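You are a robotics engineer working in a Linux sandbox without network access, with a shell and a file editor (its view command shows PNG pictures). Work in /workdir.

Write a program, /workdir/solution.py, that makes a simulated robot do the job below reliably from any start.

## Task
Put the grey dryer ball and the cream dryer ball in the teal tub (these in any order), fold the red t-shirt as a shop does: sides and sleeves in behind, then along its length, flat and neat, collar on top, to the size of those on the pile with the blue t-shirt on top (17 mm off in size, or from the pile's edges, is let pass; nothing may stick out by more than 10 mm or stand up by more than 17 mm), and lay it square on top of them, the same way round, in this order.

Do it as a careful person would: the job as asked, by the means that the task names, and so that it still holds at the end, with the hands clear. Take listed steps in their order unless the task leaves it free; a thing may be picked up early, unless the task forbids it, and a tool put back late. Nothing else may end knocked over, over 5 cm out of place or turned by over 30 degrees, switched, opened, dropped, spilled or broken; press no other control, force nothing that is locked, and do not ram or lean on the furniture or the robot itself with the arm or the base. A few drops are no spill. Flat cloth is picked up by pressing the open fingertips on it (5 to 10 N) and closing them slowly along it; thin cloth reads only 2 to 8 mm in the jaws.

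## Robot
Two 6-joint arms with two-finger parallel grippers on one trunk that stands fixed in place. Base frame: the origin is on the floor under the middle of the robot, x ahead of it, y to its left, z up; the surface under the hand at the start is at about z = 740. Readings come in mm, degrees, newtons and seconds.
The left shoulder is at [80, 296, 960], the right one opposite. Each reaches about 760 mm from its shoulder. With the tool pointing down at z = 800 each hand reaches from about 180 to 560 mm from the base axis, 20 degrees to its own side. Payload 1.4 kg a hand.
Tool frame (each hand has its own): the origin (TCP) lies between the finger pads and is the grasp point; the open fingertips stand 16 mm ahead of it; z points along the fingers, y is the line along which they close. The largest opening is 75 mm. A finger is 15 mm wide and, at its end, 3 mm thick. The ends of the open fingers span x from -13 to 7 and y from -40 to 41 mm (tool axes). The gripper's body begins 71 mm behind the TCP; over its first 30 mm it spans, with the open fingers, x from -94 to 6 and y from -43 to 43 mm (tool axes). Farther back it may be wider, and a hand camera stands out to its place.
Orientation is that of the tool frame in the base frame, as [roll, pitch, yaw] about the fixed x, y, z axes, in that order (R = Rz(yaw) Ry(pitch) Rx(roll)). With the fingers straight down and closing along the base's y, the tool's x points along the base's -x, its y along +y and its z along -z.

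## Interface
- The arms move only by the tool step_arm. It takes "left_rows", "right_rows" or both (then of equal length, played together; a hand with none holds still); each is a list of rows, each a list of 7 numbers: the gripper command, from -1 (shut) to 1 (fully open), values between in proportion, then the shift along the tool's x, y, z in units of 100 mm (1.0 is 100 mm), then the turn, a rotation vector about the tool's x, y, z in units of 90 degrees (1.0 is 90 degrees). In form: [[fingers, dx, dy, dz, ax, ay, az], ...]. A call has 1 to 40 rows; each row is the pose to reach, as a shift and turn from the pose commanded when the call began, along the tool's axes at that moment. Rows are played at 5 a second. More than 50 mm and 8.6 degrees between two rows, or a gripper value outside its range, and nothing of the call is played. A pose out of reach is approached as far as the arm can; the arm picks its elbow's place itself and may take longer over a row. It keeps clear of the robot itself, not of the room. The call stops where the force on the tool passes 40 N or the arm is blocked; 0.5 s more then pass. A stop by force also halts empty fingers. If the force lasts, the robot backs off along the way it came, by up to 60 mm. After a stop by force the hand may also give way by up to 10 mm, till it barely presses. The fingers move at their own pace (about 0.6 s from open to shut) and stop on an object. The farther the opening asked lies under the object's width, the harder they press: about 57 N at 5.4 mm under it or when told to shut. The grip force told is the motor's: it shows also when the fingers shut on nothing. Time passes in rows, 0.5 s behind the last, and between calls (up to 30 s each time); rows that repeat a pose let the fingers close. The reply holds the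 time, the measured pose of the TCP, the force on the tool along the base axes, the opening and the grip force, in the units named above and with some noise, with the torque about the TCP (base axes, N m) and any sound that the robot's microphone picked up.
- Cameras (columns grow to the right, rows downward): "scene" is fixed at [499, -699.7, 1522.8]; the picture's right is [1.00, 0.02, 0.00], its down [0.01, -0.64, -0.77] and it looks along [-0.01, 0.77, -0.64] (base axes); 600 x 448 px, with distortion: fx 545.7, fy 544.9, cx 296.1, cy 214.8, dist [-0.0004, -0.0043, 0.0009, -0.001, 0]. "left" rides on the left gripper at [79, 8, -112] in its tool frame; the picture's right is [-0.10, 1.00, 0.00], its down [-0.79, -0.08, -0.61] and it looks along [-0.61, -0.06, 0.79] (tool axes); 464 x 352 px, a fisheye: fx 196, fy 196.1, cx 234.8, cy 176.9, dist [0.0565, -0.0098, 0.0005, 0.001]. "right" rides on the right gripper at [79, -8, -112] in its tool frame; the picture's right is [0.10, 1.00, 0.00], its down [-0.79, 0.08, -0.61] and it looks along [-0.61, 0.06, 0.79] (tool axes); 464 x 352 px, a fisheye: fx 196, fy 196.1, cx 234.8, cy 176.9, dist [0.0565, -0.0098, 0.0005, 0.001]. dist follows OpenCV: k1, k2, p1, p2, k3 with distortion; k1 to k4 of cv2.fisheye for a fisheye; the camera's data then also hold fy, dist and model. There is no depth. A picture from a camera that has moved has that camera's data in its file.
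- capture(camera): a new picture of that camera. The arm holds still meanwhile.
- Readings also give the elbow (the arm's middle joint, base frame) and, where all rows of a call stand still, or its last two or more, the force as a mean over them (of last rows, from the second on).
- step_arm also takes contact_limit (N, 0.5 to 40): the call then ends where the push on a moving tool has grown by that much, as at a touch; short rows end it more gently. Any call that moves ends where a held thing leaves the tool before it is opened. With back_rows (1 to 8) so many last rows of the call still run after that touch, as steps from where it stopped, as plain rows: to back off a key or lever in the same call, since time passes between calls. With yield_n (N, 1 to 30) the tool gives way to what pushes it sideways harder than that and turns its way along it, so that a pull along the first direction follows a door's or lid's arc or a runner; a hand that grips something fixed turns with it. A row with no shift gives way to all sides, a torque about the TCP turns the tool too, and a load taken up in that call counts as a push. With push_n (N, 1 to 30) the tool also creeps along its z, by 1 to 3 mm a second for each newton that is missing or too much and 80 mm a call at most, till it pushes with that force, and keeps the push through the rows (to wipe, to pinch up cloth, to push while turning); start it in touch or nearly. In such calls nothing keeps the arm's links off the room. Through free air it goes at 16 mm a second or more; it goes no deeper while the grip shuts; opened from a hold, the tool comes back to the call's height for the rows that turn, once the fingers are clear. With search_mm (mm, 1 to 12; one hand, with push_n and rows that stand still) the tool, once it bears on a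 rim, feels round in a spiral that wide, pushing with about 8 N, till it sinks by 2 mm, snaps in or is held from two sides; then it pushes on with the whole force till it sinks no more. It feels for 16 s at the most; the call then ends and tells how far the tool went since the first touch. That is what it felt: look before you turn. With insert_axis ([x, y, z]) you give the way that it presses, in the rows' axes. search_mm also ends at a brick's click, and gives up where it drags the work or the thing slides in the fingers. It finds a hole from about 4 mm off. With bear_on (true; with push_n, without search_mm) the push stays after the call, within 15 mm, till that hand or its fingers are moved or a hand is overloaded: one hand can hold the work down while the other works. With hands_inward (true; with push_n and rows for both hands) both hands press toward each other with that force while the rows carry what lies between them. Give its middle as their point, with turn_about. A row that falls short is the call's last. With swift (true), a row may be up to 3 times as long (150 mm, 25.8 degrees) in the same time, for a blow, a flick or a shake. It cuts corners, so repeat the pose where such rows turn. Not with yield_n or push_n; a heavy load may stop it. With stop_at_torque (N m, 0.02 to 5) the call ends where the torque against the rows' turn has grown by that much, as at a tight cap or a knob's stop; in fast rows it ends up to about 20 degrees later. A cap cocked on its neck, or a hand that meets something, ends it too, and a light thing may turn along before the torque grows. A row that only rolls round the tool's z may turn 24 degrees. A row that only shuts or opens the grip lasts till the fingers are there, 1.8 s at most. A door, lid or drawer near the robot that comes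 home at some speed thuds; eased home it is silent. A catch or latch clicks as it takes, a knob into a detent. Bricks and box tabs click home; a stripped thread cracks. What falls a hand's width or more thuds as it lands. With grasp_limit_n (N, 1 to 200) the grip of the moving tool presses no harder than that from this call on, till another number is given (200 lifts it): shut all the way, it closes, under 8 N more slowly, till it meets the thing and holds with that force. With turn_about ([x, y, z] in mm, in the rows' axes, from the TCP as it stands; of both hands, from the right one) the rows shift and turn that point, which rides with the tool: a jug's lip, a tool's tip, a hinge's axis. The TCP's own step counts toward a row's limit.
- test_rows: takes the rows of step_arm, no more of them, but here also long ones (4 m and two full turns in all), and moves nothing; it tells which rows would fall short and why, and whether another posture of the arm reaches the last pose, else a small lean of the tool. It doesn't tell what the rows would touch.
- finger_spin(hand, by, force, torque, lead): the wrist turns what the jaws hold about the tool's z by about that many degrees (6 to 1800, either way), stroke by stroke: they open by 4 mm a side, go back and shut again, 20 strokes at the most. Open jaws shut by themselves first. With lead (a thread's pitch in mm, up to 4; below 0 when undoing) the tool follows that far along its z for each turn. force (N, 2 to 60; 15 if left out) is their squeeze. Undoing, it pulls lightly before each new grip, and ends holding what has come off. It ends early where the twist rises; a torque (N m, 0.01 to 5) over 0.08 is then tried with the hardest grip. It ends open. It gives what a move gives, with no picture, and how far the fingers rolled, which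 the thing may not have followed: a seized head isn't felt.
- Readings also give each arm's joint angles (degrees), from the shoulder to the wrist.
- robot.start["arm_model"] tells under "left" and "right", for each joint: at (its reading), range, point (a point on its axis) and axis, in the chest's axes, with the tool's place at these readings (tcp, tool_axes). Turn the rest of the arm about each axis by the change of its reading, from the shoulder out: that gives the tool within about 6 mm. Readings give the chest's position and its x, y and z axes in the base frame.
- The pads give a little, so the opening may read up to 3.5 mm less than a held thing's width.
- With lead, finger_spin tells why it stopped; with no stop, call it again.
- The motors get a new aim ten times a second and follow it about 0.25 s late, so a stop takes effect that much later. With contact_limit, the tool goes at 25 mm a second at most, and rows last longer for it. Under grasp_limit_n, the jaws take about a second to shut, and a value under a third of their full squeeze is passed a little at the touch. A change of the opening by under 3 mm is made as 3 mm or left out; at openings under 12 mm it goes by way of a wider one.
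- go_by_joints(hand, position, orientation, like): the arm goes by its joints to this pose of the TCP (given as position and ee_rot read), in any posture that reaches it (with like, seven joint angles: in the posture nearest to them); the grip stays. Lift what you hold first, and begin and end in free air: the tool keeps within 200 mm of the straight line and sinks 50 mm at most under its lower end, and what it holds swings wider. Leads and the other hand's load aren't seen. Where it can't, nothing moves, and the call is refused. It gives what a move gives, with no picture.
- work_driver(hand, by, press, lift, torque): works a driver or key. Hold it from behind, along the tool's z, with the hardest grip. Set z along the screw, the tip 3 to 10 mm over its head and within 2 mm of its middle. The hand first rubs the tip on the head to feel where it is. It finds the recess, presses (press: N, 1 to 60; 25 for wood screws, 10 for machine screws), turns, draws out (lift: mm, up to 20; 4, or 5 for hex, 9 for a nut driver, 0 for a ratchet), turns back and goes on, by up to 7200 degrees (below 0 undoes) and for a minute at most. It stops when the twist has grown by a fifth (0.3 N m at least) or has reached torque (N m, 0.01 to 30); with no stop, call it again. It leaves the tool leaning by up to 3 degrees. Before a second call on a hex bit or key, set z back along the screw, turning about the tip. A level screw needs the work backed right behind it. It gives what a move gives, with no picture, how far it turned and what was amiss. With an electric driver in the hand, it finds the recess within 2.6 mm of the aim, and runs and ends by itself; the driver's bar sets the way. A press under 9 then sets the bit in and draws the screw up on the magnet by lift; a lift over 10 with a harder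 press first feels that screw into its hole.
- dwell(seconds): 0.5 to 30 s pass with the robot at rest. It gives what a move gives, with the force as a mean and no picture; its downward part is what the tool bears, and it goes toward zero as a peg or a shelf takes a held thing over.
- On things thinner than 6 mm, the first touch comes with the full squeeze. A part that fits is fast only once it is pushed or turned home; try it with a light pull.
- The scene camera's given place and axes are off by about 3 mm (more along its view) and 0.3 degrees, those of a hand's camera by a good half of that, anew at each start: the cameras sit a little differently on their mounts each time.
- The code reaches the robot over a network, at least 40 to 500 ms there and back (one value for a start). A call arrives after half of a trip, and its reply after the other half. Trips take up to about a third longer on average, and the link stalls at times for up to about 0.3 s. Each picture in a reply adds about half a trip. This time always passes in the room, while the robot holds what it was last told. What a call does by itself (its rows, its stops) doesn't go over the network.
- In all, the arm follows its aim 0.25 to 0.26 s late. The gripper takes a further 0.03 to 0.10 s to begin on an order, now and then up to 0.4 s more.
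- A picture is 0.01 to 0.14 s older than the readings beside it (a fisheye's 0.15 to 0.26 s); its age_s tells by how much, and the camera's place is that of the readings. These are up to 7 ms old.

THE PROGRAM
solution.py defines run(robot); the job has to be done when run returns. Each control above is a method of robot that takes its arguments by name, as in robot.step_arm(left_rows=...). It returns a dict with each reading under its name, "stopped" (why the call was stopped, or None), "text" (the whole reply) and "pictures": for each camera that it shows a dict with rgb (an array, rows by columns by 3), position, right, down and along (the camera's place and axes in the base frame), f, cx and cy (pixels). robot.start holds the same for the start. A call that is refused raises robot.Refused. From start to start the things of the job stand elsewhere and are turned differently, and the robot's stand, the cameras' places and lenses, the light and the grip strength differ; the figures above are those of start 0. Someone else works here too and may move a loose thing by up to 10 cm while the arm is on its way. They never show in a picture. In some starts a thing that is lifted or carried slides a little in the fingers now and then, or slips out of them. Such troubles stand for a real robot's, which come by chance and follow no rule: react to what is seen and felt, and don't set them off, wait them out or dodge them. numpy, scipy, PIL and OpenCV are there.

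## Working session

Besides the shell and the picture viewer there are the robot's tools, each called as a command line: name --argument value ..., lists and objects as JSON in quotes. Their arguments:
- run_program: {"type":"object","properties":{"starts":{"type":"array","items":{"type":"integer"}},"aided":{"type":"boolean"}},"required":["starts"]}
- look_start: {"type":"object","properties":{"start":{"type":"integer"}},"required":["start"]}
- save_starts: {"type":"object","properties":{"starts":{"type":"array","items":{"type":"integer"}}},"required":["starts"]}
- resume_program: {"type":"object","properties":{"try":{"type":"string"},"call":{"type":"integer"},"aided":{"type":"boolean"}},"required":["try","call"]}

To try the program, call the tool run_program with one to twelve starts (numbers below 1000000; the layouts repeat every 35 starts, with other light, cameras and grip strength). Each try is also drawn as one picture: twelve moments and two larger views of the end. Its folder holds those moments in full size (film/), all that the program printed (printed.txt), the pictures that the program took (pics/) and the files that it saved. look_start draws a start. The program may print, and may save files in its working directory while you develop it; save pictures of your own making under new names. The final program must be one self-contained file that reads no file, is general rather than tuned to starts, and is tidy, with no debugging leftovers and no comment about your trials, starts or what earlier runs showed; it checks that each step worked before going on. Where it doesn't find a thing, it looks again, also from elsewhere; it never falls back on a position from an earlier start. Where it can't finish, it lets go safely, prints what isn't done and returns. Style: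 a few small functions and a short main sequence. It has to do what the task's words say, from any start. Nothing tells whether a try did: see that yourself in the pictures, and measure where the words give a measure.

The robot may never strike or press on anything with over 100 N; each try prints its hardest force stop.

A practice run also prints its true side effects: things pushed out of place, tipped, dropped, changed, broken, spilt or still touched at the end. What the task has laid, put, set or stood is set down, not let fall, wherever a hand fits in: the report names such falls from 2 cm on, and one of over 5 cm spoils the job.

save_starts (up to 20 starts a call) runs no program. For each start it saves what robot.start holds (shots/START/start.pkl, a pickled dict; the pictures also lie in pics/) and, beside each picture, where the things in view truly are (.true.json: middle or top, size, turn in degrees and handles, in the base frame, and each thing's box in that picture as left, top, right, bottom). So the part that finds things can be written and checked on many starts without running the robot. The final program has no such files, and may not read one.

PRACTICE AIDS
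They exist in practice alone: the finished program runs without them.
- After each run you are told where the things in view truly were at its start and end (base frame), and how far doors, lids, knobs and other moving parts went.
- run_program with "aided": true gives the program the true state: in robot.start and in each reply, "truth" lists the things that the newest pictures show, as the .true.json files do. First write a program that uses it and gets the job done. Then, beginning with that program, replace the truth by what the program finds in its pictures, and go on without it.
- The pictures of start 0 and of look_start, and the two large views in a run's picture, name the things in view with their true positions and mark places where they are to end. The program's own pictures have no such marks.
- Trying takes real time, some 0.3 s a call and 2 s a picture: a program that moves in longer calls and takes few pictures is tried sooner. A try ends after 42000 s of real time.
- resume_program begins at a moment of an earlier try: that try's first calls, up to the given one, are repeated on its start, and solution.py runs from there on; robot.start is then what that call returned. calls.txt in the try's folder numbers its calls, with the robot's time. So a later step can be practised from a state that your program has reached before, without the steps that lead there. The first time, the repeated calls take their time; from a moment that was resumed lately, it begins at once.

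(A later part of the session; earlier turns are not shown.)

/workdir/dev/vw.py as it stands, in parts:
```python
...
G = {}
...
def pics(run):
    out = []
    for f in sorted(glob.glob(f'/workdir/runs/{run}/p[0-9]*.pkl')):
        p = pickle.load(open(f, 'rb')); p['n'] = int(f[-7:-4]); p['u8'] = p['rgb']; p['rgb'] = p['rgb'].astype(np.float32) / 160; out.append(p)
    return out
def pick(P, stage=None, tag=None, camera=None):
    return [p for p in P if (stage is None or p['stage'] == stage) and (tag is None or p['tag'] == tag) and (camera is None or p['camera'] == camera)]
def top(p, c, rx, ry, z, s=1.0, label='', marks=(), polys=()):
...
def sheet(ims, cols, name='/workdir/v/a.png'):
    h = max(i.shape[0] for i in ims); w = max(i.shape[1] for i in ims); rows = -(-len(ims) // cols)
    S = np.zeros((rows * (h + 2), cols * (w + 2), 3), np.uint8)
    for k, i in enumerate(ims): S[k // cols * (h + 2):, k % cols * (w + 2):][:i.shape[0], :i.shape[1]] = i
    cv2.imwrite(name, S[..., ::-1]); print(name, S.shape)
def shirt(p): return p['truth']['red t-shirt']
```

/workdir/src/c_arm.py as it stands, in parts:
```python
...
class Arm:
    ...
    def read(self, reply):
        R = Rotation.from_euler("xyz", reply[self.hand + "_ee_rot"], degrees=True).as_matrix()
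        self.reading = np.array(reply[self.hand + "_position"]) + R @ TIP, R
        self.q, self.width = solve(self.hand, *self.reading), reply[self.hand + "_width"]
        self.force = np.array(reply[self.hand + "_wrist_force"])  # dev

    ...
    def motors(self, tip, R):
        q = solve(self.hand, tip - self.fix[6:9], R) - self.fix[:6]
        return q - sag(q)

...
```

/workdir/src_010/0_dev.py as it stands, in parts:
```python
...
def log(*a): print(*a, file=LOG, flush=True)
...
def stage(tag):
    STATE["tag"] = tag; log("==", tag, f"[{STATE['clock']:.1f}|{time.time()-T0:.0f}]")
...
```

View /workdir/v/b.png

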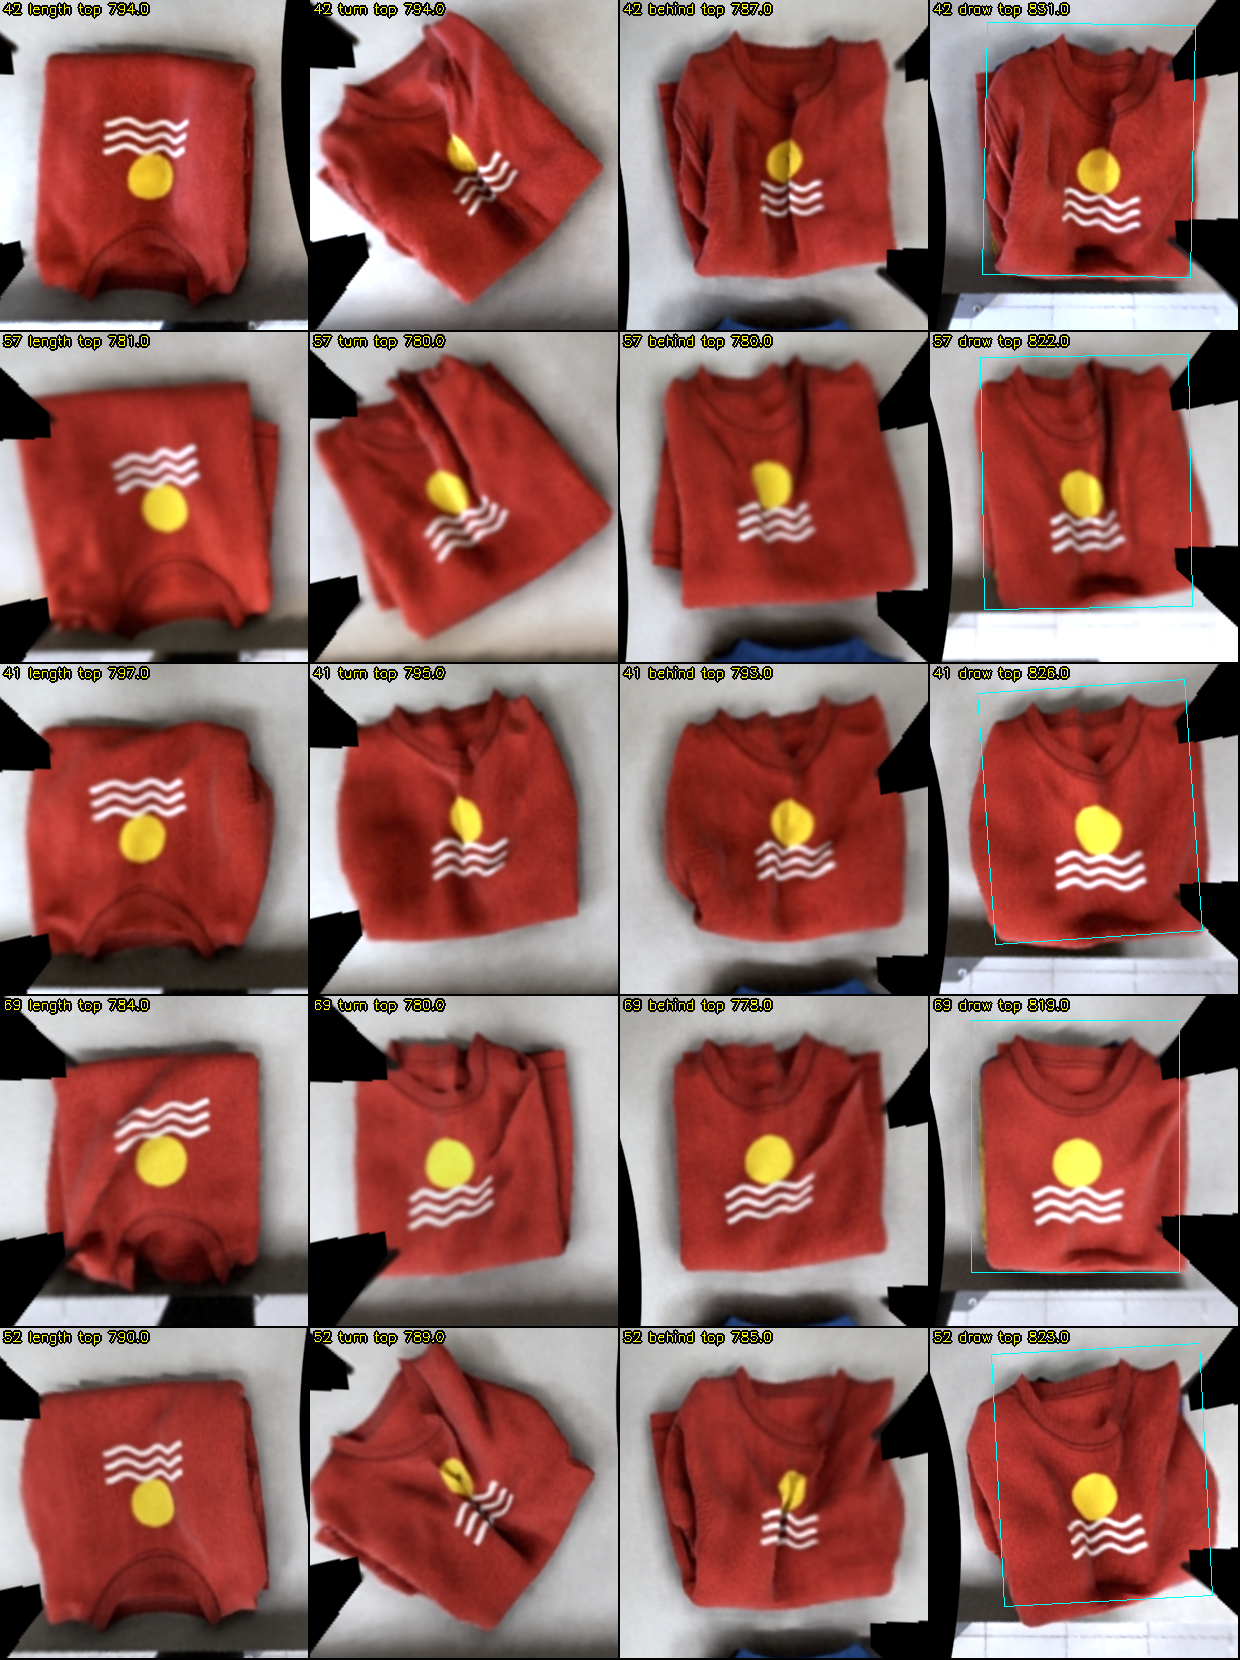

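View /workdir/v/a.png

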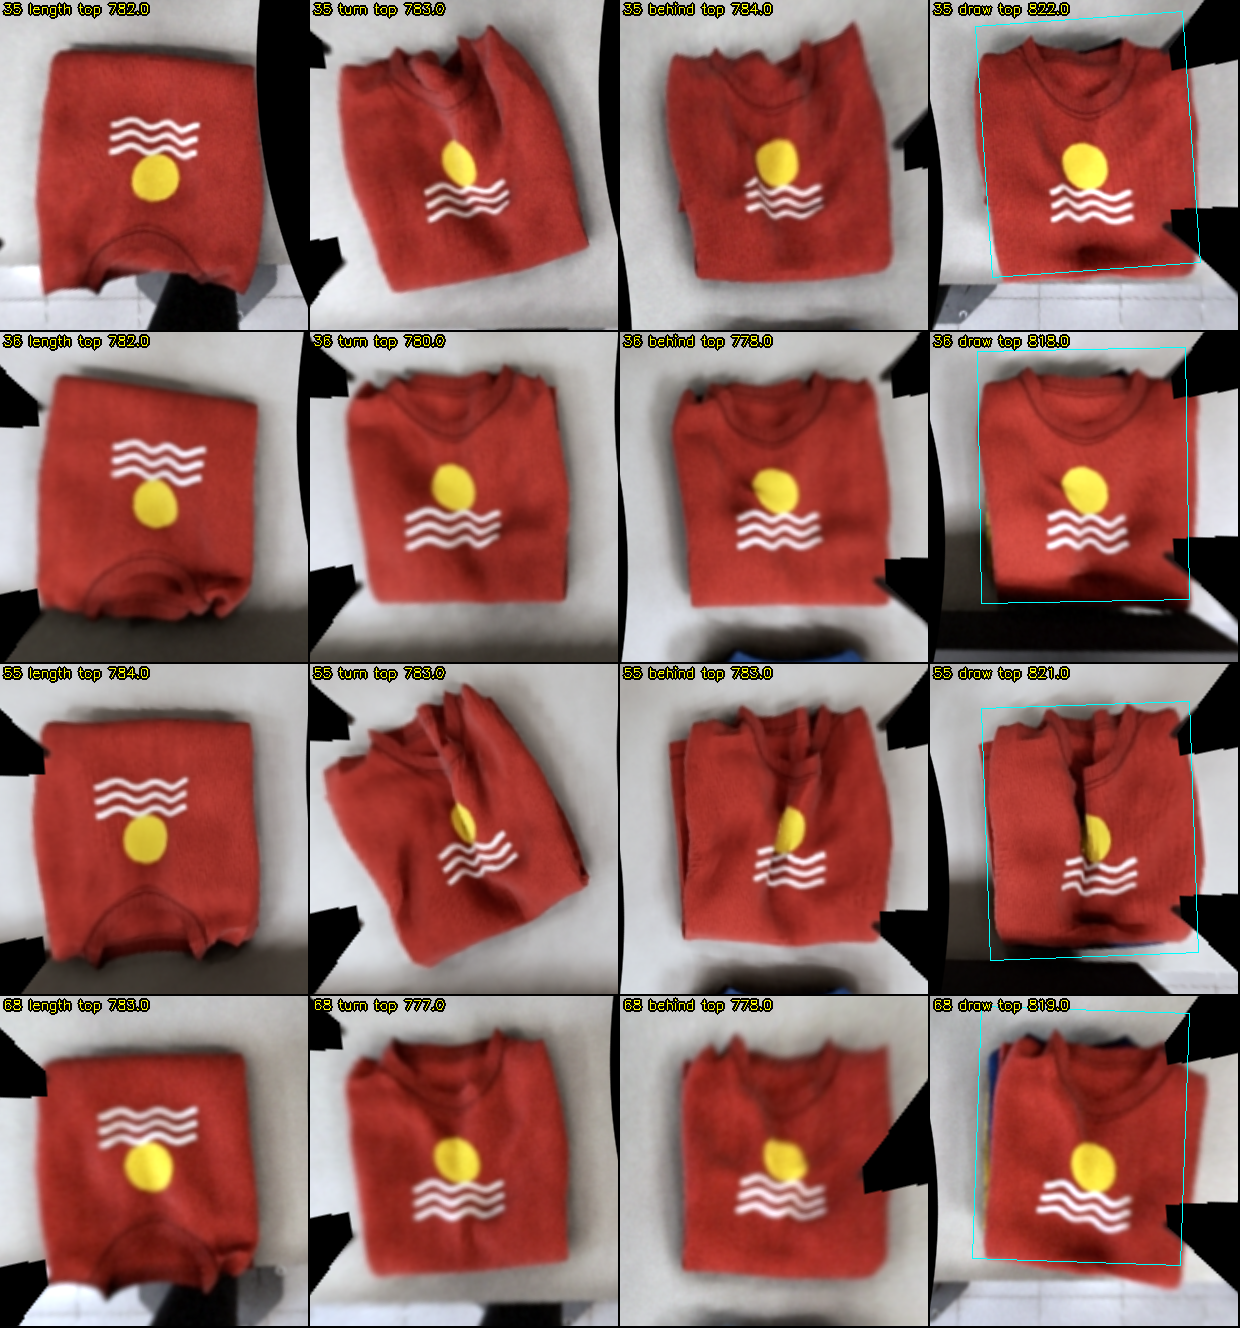

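```bash
cd /workdir; cat > tmp/s2.py <<'E'
import sys, glob, numpy as np, os
sys.path.insert(0,'/workdir/dev')
from vw import *
run = sys.argv[1]; starts = sys.argv[2].split(','); 
ims=[]
for st in sys.argv[3].split(','):
    for s in starts:
        P = pics(f'{run}_start{s}')
        c = pick(P, st, 'find_shirt')
        if not c: ims.append(np.zeros((10,10,3),np.uint8)); continue
        p = c[-1]; t = shirt(p)
        ry = 135 if st in ('side 2','centre') else 215
        ims.append(top(p, t['centre'], 260, ry, 746, 0.9, f"{s} {st} top {t.get('top_z')}"))
sheet(ims, int(sys.argv[4]) if len(sys.argv)>4 else len(starts))
E
python tmp/s2.py 011 42,57,41,69,52 "side 2,centre"; cp v/a.png v/b.png; python tmp/s2.py 011 35,36,55,68,62 "side 2,centre"; grep -B6 -A6 "robot's body" runs/011_start57/log.txt | cut -c1-200 | head -60
```

```text
/workdir/v/a.png (940, 1225, 3)
/workdir/v/a.png (940, 1225, 3)
[194.7|674] travel/play l at [576.7 177.1 787. ] err [-0.3 -1.4  1. ] rot [-0.3  0.1 -0. ] F [-0.5 -0.6  2.4] w 30.0
[194.7|674] travel/play r at [254.7  94.6 786.8] err [ 1.6 -1.   0.8] rot [ 0.1 -0.5 -0.1] F [0.2 0.7 2. ] w 30.4
  pic 36 left pinch side 1
  local left [-6.4 10.   0. ] 180
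  pic 37 right pinch side 1
  local right [-1.  8.  0.] 112
  TEXT pinch/play ["right hand out of reach, approached as far as the arm can: row 4 (row 4: the arm would meet the robot's body; short by 10.0 mm and 1.0 degrees)"]
[197.1|709] pinch/play l at [567.3 187.9 741.5] err [-3.2 -0.6  0.5] rot [-0.1  0.7 -0. ] F [ 2.7 -1.3  6.7] w 30.0
[197.1|709] pinch/play r at [251.2 102.5 744.4] err [-0.9 -1.1  3.4] rot [ 0.  -0.   0.1] F [-1.4 -3.2  4.6] w 30.4
  TEXT pinch/play ["right hand out of reach, approached as far as the arm can: row 1 (row 1: the arm would meet the robot's body; short by 35.0 mm and 6.0 degrees)"]
[198.6|790] pinch/play l at [565.9 181.6 740.5] err [-1.   8.7 -0.5] rot [-0.8  0.4 -0.6] F [ 3.3  0.9 11.5] w 21.8
[198.6|790] pinch/play r at [251.2 102.1 744.4] err [ 0.5 14.6  3.4] rot [-0.1 -0.1  0.1] F [2.1 2.6 5.5] w 22.4
  held {'left': array([333.8, 235.3]), 'right': array([ 15.1, 141.4])}
  TEXT fold_side/play ["right hand out of reach, approached as far as the arm can: row 12 (row 12: the arm would meet the robot's body; short by 10.0 mm and 0.0 degrees)"]
[201.8|961] fold_side/play l at [537.1 -21.  802.6] err [-19.3  89.8 -26.8] rot [ 0.3  6.2 -0.3] F [-6.   4.4  0.1] w 2.3
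[201.8|961] fold_side/play r at [248.2  -6.9 759.7] err [ -25.5  181.6 -114.9] rot [-2.  -0.5 -0.3] F [0.3 0.5 1.2] w 2.3
[205.6|1142] travel/play r at [ 272.  -451.5  958. ] err [ 2.  -1.5 -2. ] rot [0.4 0.9 0.7] F [-1.2  0.4 -2.6] w 24.4
[209.4|1193] travel/play l at [385.3  -7.7 923.7] err [-0.2 -3.4 -4.8] rot [-0.4  0.   0.1] F [ 1.7 -1.9 -0.2] w 74.9
  pic 38 left find_shirt side 1
  cloth [222.8 -45.1   0.1] 744
```

View /workdir/v/b.png

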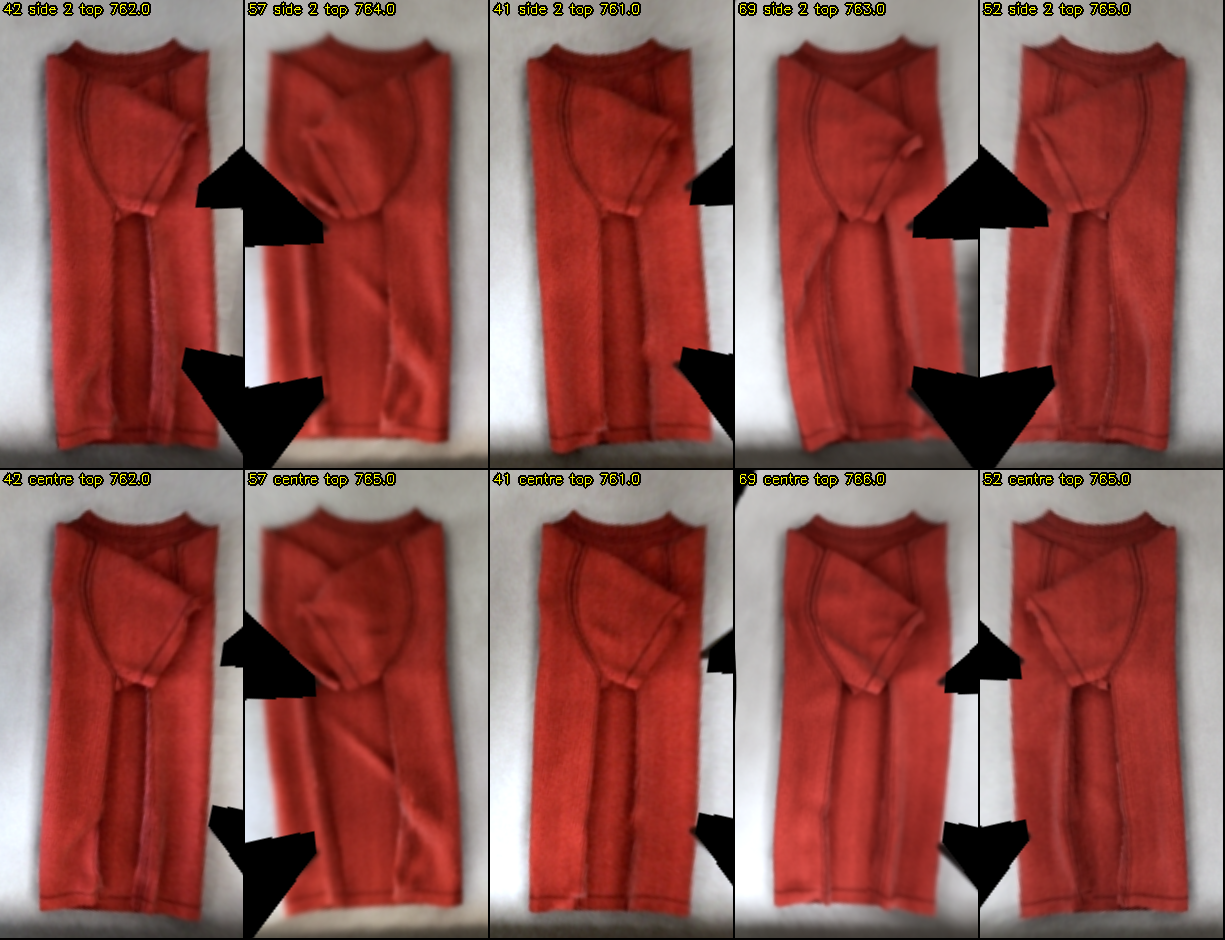

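View /workdir/v/a.png

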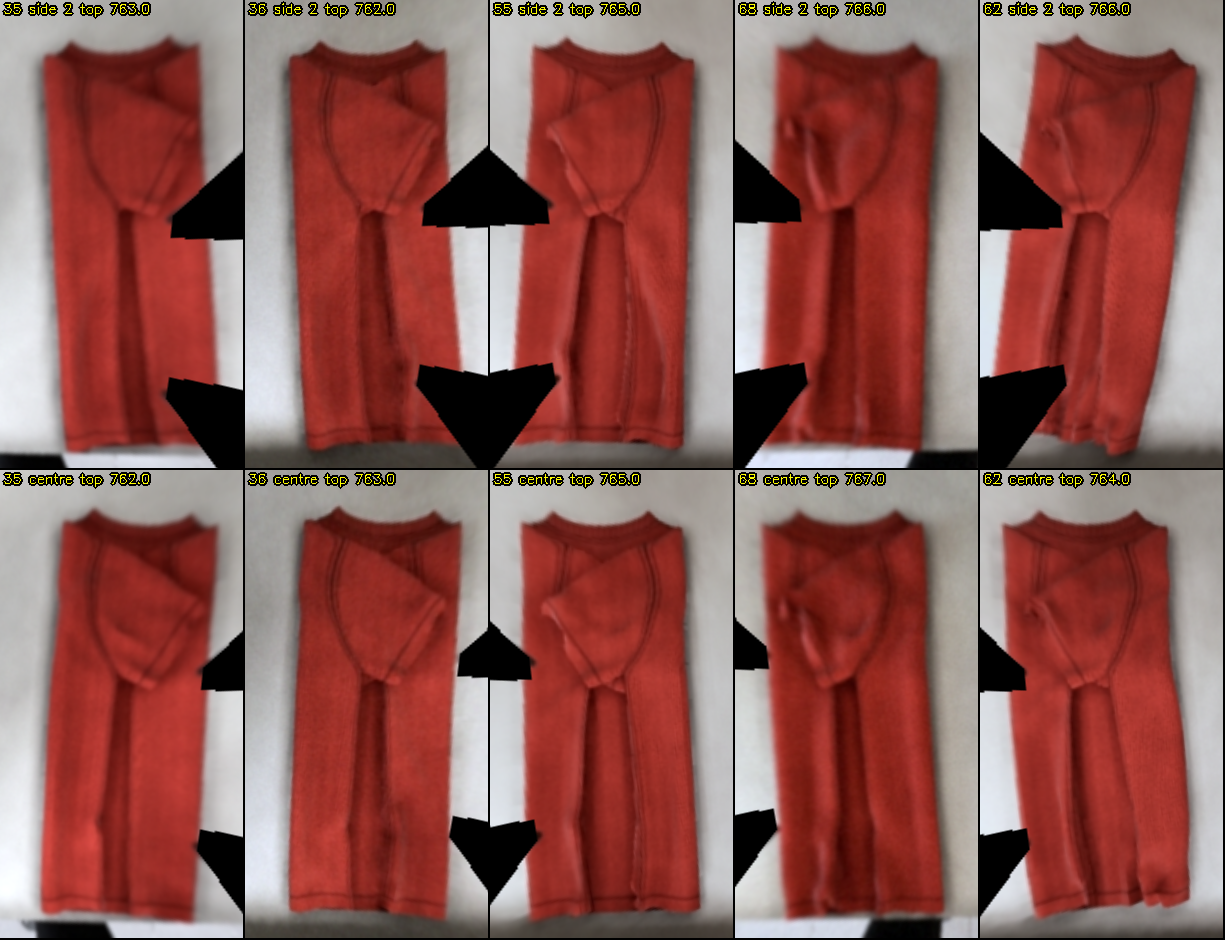

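```bash
cd /workdir; head -c 1500 runs/011_start57/calls.txt; echo; grep -n "robot's body" -r runs/0*/log.txt | cut -c1-220 | head -20; cat tools.py | head -40
```

```text
1 3.1 s step_arm
2 3.4 s capture
3 5.8 s step_arm
4 6.1 s capture
5 8.6 s step_arm
6 8.8 s capture
7 11.5 s step_arm
8 11.8 s capture
9 13.5 s step_arm
10 13.8 s capture
11 16.6 s step_arm
12 16.9 s capture
13 18.8 s step_arm
14 19.1 s capture
15 21.4 s step_arm
16 21.6 s capture
17 24.2 s step_arm
18 24.4 s capture
19 29.1 s step_arm
20 31.3 s step_arm
21 31.6 s capture
22 34.1 s step_arm
23 34.3 s capture
24 37.0 s step_arm
25 37.3 s capture
26 39.0 s step_arm
27 39.3 s capture
28 42.2 s step_arm
29 42.5 s capture
30 44.5 s step_arm
31 44.7 s capture
32 47.0 s step_arm
33 47.3 s capture
34 49.8 s step_arm
35 50.0 s capture
36 54.7 s step_arm
37 64.1 s capture
38 67.5 s step_arm
39 67.8 s capture
40 71.2 s step_arm
41 71.5 s capture
42 77.9 s step_arm
43 78.2 s capture
44 78.7 s capture
45 85.0 s step_arm
46 85.3 s capture
47 89.0 s step_arm
48 89.3 s capture
49 91.3 s step_arm
50 94.8 s step_arm
51 97.8 s step_arm
52 98.0 s capture
53 100.3 s step_arm
54 102.6 s step_arm
55 106.4 s step_arm
56 106.7 s capture
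57 107.2 s capture
58 113.6 s step_arm
59 113.8 s capture
60 117.8 s step_arm
61 118.1 s capture
62 120.0 s step_arm
63 123.5 s step_arm
64 128.1 s step_arm
65 129.5 s step_arm
66 131.9 s step_arm
67 135.7 s step_arm
68 139.8 s step_arm
69 140.1 s capture
70 142.0 s step_arm
71 145.3 s step_arm
72 149.5 s step_arm
73 149.8 s capture
74 152.0 s step_arm
75 154.2 s step_arm
76 158.2 s step_arm
77 158.5 s capture
78 159.0 s capture
79 165.3 s step_arm
80 171.1 s step_arm

runs/005_start28/log.txt:28:  TEXT ["left hand out of reach, approached as far as the arm can: row 1 (row 1: the arm would meet the robot's body; short by 4.0 mm and 0.0 degrees)"] ['stopped', 'text', 'left hand out of r
runs/005_start28/log.txt:30:  TEXT ["left hand out of reach, approached as far as the arm can: row 1 (row 1: the arm would meet the robot's body; short by 9.0 mm and 1.0 degrees)"] ['stopped', 'text', 'left hand out of r
runs/005_start28/log.txt:32:  TEXT ["left hand out of reach, approached as far as the arm can: row 1 (row 1: the arm would meet the robot's body; short by 11.0 mm and 1.0 degrees)"] ['stopped', 'text', 'left hand out of 
runs/005_start28/log.txt:34:  TEXT ["left hand out of reach, approached as far as the arm can: row 1 (row 1: the arm would meet the robot's body; short by 12.0 mm and 1.0 degrees)"] ['stopped', 'text', 'left hand out of 
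runs/005_start28/log.txt:36:  TEXT ["left hand out of reach, approached as far as the arm can: row 1 (row 1: the arm would meet the robot's body; short by 15.0 mm and 1.0 degrees)"] ['stopped', 'text', 'left hand out of 
runs/005_start28/log.txt:38:  TEXT ["left hand out of reach, approached as far as the arm can: row 1 (row 1: the arm would meet the robot's body; short by 10.0 mm and 1.0 degrees)"] ['stopped', 'text', 'left hand out of 
runs/006_start26/log.txt:25:PROBE 100 0 0 0 [(175, " meet the robot's body")] right hand would fall short: row 27, 28, 29, 30, 31, 32, 33 (row 27: the arm would meet th
runs/006_start26/log.txt:37:PROBE 100 45 0 0 [(210, " meet the robot's body")] right hand would fall short: row 20, 21, 22, 23, 24, 25, 26, 27, 28, 29, 30, 31, 32, 33 (r
runs/006_start26/log.txt:39:PROBE 100 90 0 0 [(225, " meet the robot's body")] right hand would fall short: row 17, 18, 19, 20, 21, 22, 23, 24, 25, 26, 27, 28, 29, 30, 3
runs/006_start26/log.txt:40:PROBE 100 90 20 90 [(225, " meet the robot's body")] right hand would fall short: row 17, 18, 19, 20, 21, 22, 23, 24, 25, 26, 27, 28, 29, 30, 3
runs/006_start26/log.txt:56:PROBE 100 70 0 0 [(225, " meet the robot's body")] right hand would fall short: row 17, 18, 19, 20, 21, 22, 23, 24, 25, 26, 27, 28, 29, 30, 3
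runs/006_start26/log.txt:57:PROBE 100 135 0 0 [(265, " meet the robot's body")] right hand would fall short: row 9, 10, 11, 12, 13, 14, 15, 16, 17, 18, 19, 20, 21, 22, 23
runs/006_start26/log.txt:92:PROBE 100 90 20 0 [(250, " meet the robot's body")] right hand would fall short: row 12, 13, 14, 15, 16, 17, 18, 19, 20, 21, 22, 23, 24, 25, 2
runs/006_start26/log.txt:93:PROBE 100 90 40 0 [(290, " meet the robot's body")] right hand would fall short: row 4, 5, 6, 7, 8, 9, 10, 11, 12, 13, 14, 15, 16, 17, 18, 19,
runs/006_start26/log.txt:94:PROBE -350 0 0 0 [(190, " meet the robot's body")] right hand would fall short: row 24, 25, 26, 27, 28, 29, 30, 31, 32, 33 (row 24: the arm w
runs/006_start26/log.txt:95:PROBE -350 0 -10 0 [(170, " meet the robot's body")] right hand would fall short: row 28, 29, 30, 31, 32, 33 (row 28: the arm would meet the ro
runs/006_start26/log.txt:96:PROBE -350 0 -20 0 [(170, " meet the robot's body")] right hand would fall short: row 28, 29, 30, 31, 32, 33 (row 28: the arm would meet the ro
runs/006_start26/log.txt:97:PROBE -350 45 0 0 [(205, " meet the robot's body")] right hand would fall short: row 21, 22, 23, 24, 25, 26, 27, 28, 29, 30, 31, 32, 33 (row 2
runs/006_start26/log.txt:98:PROBE -350 90 0 0 [(220, " meet the robot's body")] right hand would fall short: row 18, 19, 20, 21, 22, 23, 24, 25, 26, 27, 28, 29, 30, 31, 3
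runs/006_start26/log.txt:114:PROBE -350 90 20 90 [(225, " meet the robot's body")] right hand would fall short: row 17, 18, 19, 20, 21, 22, 23, 24, 25, 26, 27, 28, 29, 30, 3
import pickle, json, numpy as np, cv2
def load(s): return pickle.load(open(f'/workdir/shots/{s}/start.pkl','rb'))
def truth(s):
    out={}
    for c in ['scene','left','right']:
        for t in json.load(open(f'/workdir/shots/{s}/pics/000_{c}.true.json'))['things']:
            k=t['name']+('_top' if 'top' in t else '')
            out.setdefault(k,t)
    return out
def save(name,rgb): cv2.imwrite(name,np.ascontiguousarray(rgb[...,::-1]))
def grid(ims,n):
    h=max(i.shape[0] for i in ims); w=max(i.shape[1] for i in ims)
    rows=(len(ims)+n-1)//n
    G=np.zeros((rows*h,n*w,3),np.uint8)
    for k,i in enumerate(ims): G[k//n*h:k//n*h+i.shape[0],k%n*w:k%n*w+i.shape[1]]=i
    return G
def project(p,P):
    P=np.asarray(P,float); d=P-np.asarray(p['position'])
    x,y,z=d@np.asarray(p['right']),d@np.asarray(p['down']),d@np.asarray(p['along'])
    k=p['dist']
    if p['model']=='fisheye':
        r=np.hypot(x,y)+1e-9; t=np.arctan2(r,z); t2=t*t
        s=t*(1+t2*(k[0]+t2*(k[1]+t2*(k[2]+t2*k[3]))))/r
        u,v=x*s,y*s
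    else:
        x,y=x/z,y/z; r2=x*x+y*y; s=1+r2*(k[0]+r2*(k[1]+r2*k[4]))
        u=x*s+2*k[2]*x*y+k[3]*(r2+2*x*x); v=y*s+k[2]*(r2+2*y*y)+2*k[3]*x*y
    return np.stack([p['cx']+p['f']*u,p['cy']+p['fy']*v],-1)
def ortho(p,x0,x1,y0,y1,z=742,res=1.0):
    xs=np.arange(x1,x0,-res); ys=np.arange(y1,y0,-res)
    X,Y=np.meshgrid(xs,ys,indexing='ij')
    uv=project(p,np.stack([X,Y,np.full_like(X,z,dtype=float)],-1)).astype(np.float32)
    return cv2.remap(p['rgb'],uv[...,0],uv[...,1],cv2.INTER_CUBIC)
def pic(path):
    d=json.load(open(path[:-4]+'.json')); d['rgb']=cv2.imread(path)[...,::-1].copy(); return d
```

```bash
cd /workdir; grep PROBE runs/006_start26/log.txt | cut -c1-110; cat > tmp/t2.py <<'E'
import sys, glob, numpy as np, os, re
sys.path.insert(0,'/workdir/dev')
from vw import *
np.set_printoptions(precision=0, suppress=True, linewidth=200)
Arm=G['Arm']
for d in sorted(glob.glob('/workdir/runs/011*')):
    L = open(d+'/log.txt').read().split('\n')
    F = [l for l in L if l.startswith('FIX')]
    if not F: continue
    F = eval(F[0][4:]); stage=''
    for i,l in enumerate(L):
        if l.startswith('=='): stage=l[3:9]
        m = re.match(r'\[.*\] pinch/play (\w) at \[(.*?)\] err \[(.*?)\]', l)
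        if m and stage.startswith('side') and ('w 30' in l or 'w 29' in l):
            p = np.array(m[2].split(),float)-np.array(m[3].split(),float); hand='left' if m[1]=='l' else 'right'
            if p[0]>400: continue
            a = Arm.__new__(Arm); a.hand=hand; a.fix=np.array(F[hand])
            R = G['attitude'](0,-10); q = a.motors(p,R); tip,_,pts,ax = G['chain'](hand,q)
            q = q+np.degrees(np.cross(ax, tip-pts)@np.array([0,0,-4.5])/1000/G['STIFFNESS'])
            tip,R,pts,_ = G['chain'](hand,q); tcp=tip-R@G['TIP']
            print(d[-2:],stage,hand,'BAD' if any("body" in x for x in L[i-2:i]) else '   ', p,'tip',tip,'cam',tcp+R@[87,-9*G['SIDE'][hand],-122],'elbow',pts[2],'fore',pts[3],'wrist',pts[4],'q',q)
E
python tmp/t2.py
```

```text
PROBE 100 0 0 0 [(175, " meet the robot's body")] right hand would fall short: row 27, 28, 29, 30, 31, 32, 33 
PROBE 100 0 -10 0 [(330, '(1 is at the shoulder)')] right hand would fall short: row 1, 29, 30, 31, 32, 33 (ro
PROBE 100 0 -20 0 [(330, '(1 is at the shoulder)')] right hand would fall short: row 1, 31, 32, 33 (row 1: joi
PROBE 100 45 0 0 [(210, " meet the robot's body")] right hand would fall short: row 20, 21, 22, 23, 24, 25, 26
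PROBE 100 90 0 0 [(225, " meet the robot's body")] right hand would fall short: row 17, 18, 19, 20, 21, 22, 23
PROBE 100 90 20 90 [(225, " meet the robot's body")] right hand would fall short: row 17, 18, 19, 20, 21, 22, 
PROBE 100 90 -10 0 [(330, '(1 is at the shoulder)')] right hand would fall short: row 1, 20, 21, 22, 23, 24, 2
PROBE 100 90 -20 0 [(330, '(1 is at the shoulder)')] right hand would fall short: row 1, 23, 24, 25, 26, 27, 2
PROBE 100 70 0 0 [(225, " meet the robot's body")] right hand would fall short: row 17, 18, 19, 20, 21, 22, 23
PROBE 100 135 0 0 [(265, " meet the robot's body")] right hand would fall short: row 9, 10, 11, 12, 13, 14, 15
PROBE 100 -90 0 0 [(330, '(1 is at the shoulder)')] right hand would fall short: row 1, 2, 3, 4, 5, 6, 7, 8, 9
PROBE 100 90 20 0 [(250, " meet the robot's body")] right hand would fall short: row 12, 13, 14, 15, 16, 17, 1
PROBE 100 90 40 0 [(290, " meet the robot's body")] right hand would fall short: row 4, 5, 6, 7, 8, 9, 10, 11,
PROBE -350 0 0 0 [(190, " meet the robot's body")] right hand would fall short: row 24, 25, 26, 27, 28, 29, 30
PROBE -350 0 -10 0 [(170, " meet the robot's body")] right hand would fall short: row 28, 29, 30, 31, 32, 33 (
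PROBE -350 0 -20 0 [(170, " meet the robot's body")] right hand would fall short: row 28, 29, 30, 31, 32, 33 (
PROBE -350 45 0 0 [(205, " meet the robot's body")] right hand would fall short: row 21, 22, 23, 24, 25, 26, 2
PROBE -350 90 0 0 [(220, " meet the robot's body")] right hand would fall short: row 18, 19, 20, 21, 22, 23, 2
PROBE -350 90 20 90 [(225, " meet the robot's body")] right hand would fall short: row 17, 18, 19, 20, 21, 22,
PROBE -350 90 -10 0 [(210, " meet the robot's body")] right hand would fall short: row 20, 21, 22, 23, 24, 25,
PROBE -350 90 -20 0 [(200, " meet the robot's body")] right hand would fall short: row 22, 23, 24, 25, 26, 27,
PROBE -350 70 0 0 [(220, " meet the robot's body")] right hand would fall short: row 18, 19, 20, 21, 22, 23, 2
PROBE -350 135 0 0 [(330, '(1 is at the shoulder)')] right hand would fall short: row 1, 2, 3, 4, 5, 6, 7, 8, 
PROBE -350 -90 0 0 [(220, " meet the robot's body")] right hand would fall short: row 18, 19, 20, 21, 22, 23, 
PROBE -350 90 20 0 [(245, " meet the robot's body")] right hand would fall short: row 13, 14, 15, 16, 17, 18, 
PROBE -350 90 40 0 [(300, '(1 is at the shoulder)')] right hand would fall short: row 2, 3, 4, 5, 6, 7, 8, 9, 
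35 side 1 left     [255. -82. 741.] tip [258. -82. 726.] cam [188. -90. 875.] elbow [ 202.   94. 1089.] fore [329. -91. 974.] wrist [325. -86. 900.] q [-56.  61.  70.  54.  -6. -54.]
35 side 2 right     [253.  88. 741.] tip [262.  71. 730.] cam [204.  95. 882.] elbow [ 212.  -92. 1075.] fore [349.  93. 972.] wrist [341.  82. 899.] q [54. 64. 64. 63.  7. 56.]
36 side 1 left     [243. -96. 741.] tip [247. -88. 728.] cam [ 182. -100.  879.] elbow [ 199.   88. 1083.] fore [ 324. -102.  973.] wrist [319. -95. 900.] q [-57.  62.  67.  58.  -7. -55.]
36 side 1 left     [245. -96. 741.] tip [249. -88. 728.] cam [ 184. -100.  879.] elbow [ 200.   88. 1081.] fore [ 326. -103.  973.] wrist [321. -95. 900.] q [-57.  63.  66.  58.  -7. -55.]
36 side 2 right     [250. 100. 741.] tip [249.  98. 723.] cam [176. 115. 870.] elbow [ 195.  -81. 1075.] fore [316. 115. 973.] wrist [311. 108. 899.] q [58. 64. 64. 59.  4. 58.]
41 side 1 left     [ 239. -103.  741.] tip [247. -89. 728.] cam [ 186. -102.  881.] elbow [ 203.   85. 1074.] fore [ 330. -107.  971.] wrist [324. -98. 898.] q [-56.  64.  63.  61.  -8. -54.]
41 side 2 right     [248.  96. 741.] tip [242. 101. 724.] cam [174. 109. 874.] elbow [ 193.  -88. 1088.] fore [313. 101. 972.] wrist [310.  97. 898.] q [58. 61. 70. 52.  8. 59.]
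41 side 2 right     [248.  93. 741.] tip [241.  98. 724.] cam [173. 106. 874.] elbow [ 193.  -90. 1091.] fore [312.  98. 972.] wrist [309.  94. 898.] q [58. 60. 72. 52.  8. 59.]
42 side 1 left     [254. -99. 741.] tip [261. -81. 730.] cam [ 203. -107.  883.] elbow [ 211.   90. 1073.] fore [346. -98. 973.] wrist [339. -87. 900.] q [-54.  65.  63.  63.  -8. -59.]
42 side 2 right     [245. 101. 741.] tip [257.  86. 724.] cam [192. 114. 873.] elbow [ 205.  -82. 1065.] fore [335. 113. 969.] wrist [328. 102. 896.] q [56. 67. 59. 64.  5. 59.]
42 side 2 right     [246. 102. 741.] tip [258.  87. 724.] cam [192. 115. 873.] elbow [ 206.  -81. 1063.] fore [335. 114. 969.] wrist [328. 103. 896.] q [56. 67. 59. 64.  5. 59.]
52 side 1 right     [254. 106. 741.] tip [260.  98. 724.] cam [192. 115. 873.] elbow [ 205.  -79. 1060.] fore [334. 118. 970.] wrist [328. 110. 897.] q [57. 68. 57. 63.  5. 56.]
52 side 2 left     [ 244. -102.  741.] tip [249. -87. 729.] cam [ 189. -103.  882.] elbow [ 204.   86. 1075.] fore [ 332. -106.  972.] wrist [326. -96. 899.] q [-56.  64.  63.  61.  -8. -55.]
55 side 1 right     [242. 100. 741.] tip [247.  92. 727.] cam [182. 104. 878.] elbow [ 199.  -86. 1080.] fore [324. 105. 972.] wrist [319.  97. 899.] q [57. 63. 66. 58.  8. 56.]
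55 side 1 right     [242. 100. 741.] tip [247.  93. 727.] cam [182. 105. 878.] elbow [ 199.  -86. 1079.] fore [324. 105. 972.] wrist [319.  98. 899.] q [57. 63. 66. 58.  8. 56.]
55 side 1 right     [242. 101. 741.] tip [246.  94. 727.] cam [182. 106. 878.] elbow [ 199.  -85. 1079.] fore [323. 106. 972.] wrist [319.  99. 899.] q [57. 63. 66. 58.  8. 56.]
55 side 2 left     [ 253. -106.  741.] tip [ 253. -106.  726.] cam [ 185. -116.  876.] elbow [ 199.   83. 1075.] fore [ 324. -112.  974.] wrist [ 321. -106.  900.] q [-57.  64.  63.  58.  -7. -58.]
57 side 1 right BAD [252. 104. 741.] tip [241. 123. 728.] cam [164. 125. 873.] elbow [ 185.  -83. 1088.] fore [298. 115. 980.] wrist [298. 115. 906.] q [60. 61. 68. 51.  6. 60.]
57 side 2 left     [ 247. -120.  741.] tip [ 245. -120.  726.] cam [ 174. -131.  874.] elbow [ 193.   73. 1062.] fore [ 313. -131.  975.] wrist [ 310. -126.  901.] q [-60.  67.  57.  61.  -6. -58.]
62 side 1 right     [253. 104. 741.] tip [252. 104. 726.] cam [183. 113. 876.] elbow [ 199.  -83. 1075.] fore [323. 112. 974.] wrist [320. 106. 900.] q [57. 64. 63. 58.  7. 56.]
62 side 2 left     [242. -94. 741.] tip [238. -92. 726.] cam [167. -96. 875.] elbow [ 190.   87. 1090.] fore [ 307. -105.  975.] wrist [304. -99. 901.] q [-59.  61.  70.  54.  -6. -53.]
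62 side 2 left BAD [241. -96. 741.] tip [237. -94. 726.] cam [166. -99. 875.] elbow [ 189.   86. 1089.] fore [ 306. -107.  975.] wrist [ 302. -101.  901.] q [-59.  61.  70.  54.  -6. -54.]
68 side 1 right     [252. 107. 741.] tip [254. 102. 724.] cam [188. 120. 874.] elbow [ 202.  -82. 1070.] fore [329. 112. 971.] wrist [324. 105. 898.] q [57. 65. 62. 60.  7. 60.]
68 side 2 left     [ 246. -100.  741.] tip [254. -93. 724.] cam [ 185. -109.  873.] elbow [ 200.   82. 1072.] fore [ 326. -112.  972.] wrist [ 321. -104.  898.] q [-57.  65.  62.  60.  -5. -56.]
68 side 2 left     [247. -98. 741.] tip [254. -92. 724.] cam [ 185. -107.  873.] elbow [ 201.   83. 1073.] fore [ 326. -111.  972.] wrist [ 321. -103.  898.] q [-57.  65.  63.  60.  -5. -56.]
69 side 1 left     [254. -99. 741.] tip [252. -90. 730.] cam [ 188. -105.  881.] elbow [ 202.   91. 1086.] fore [329. -97. 976.] wrist [325. -90. 902.] q [-56.  62.  68.  57.  -8. -58.]
69 side 2 right BAD [249. 104. 741.] tip [246. 115. 721.] cam [169. 127. 866.] elbow [ 189.  -78. 1077.] fore [305. 120. 972.] wrist [303. 117. 899.] q [60. 64. 64. 55.  4. 61.]
```

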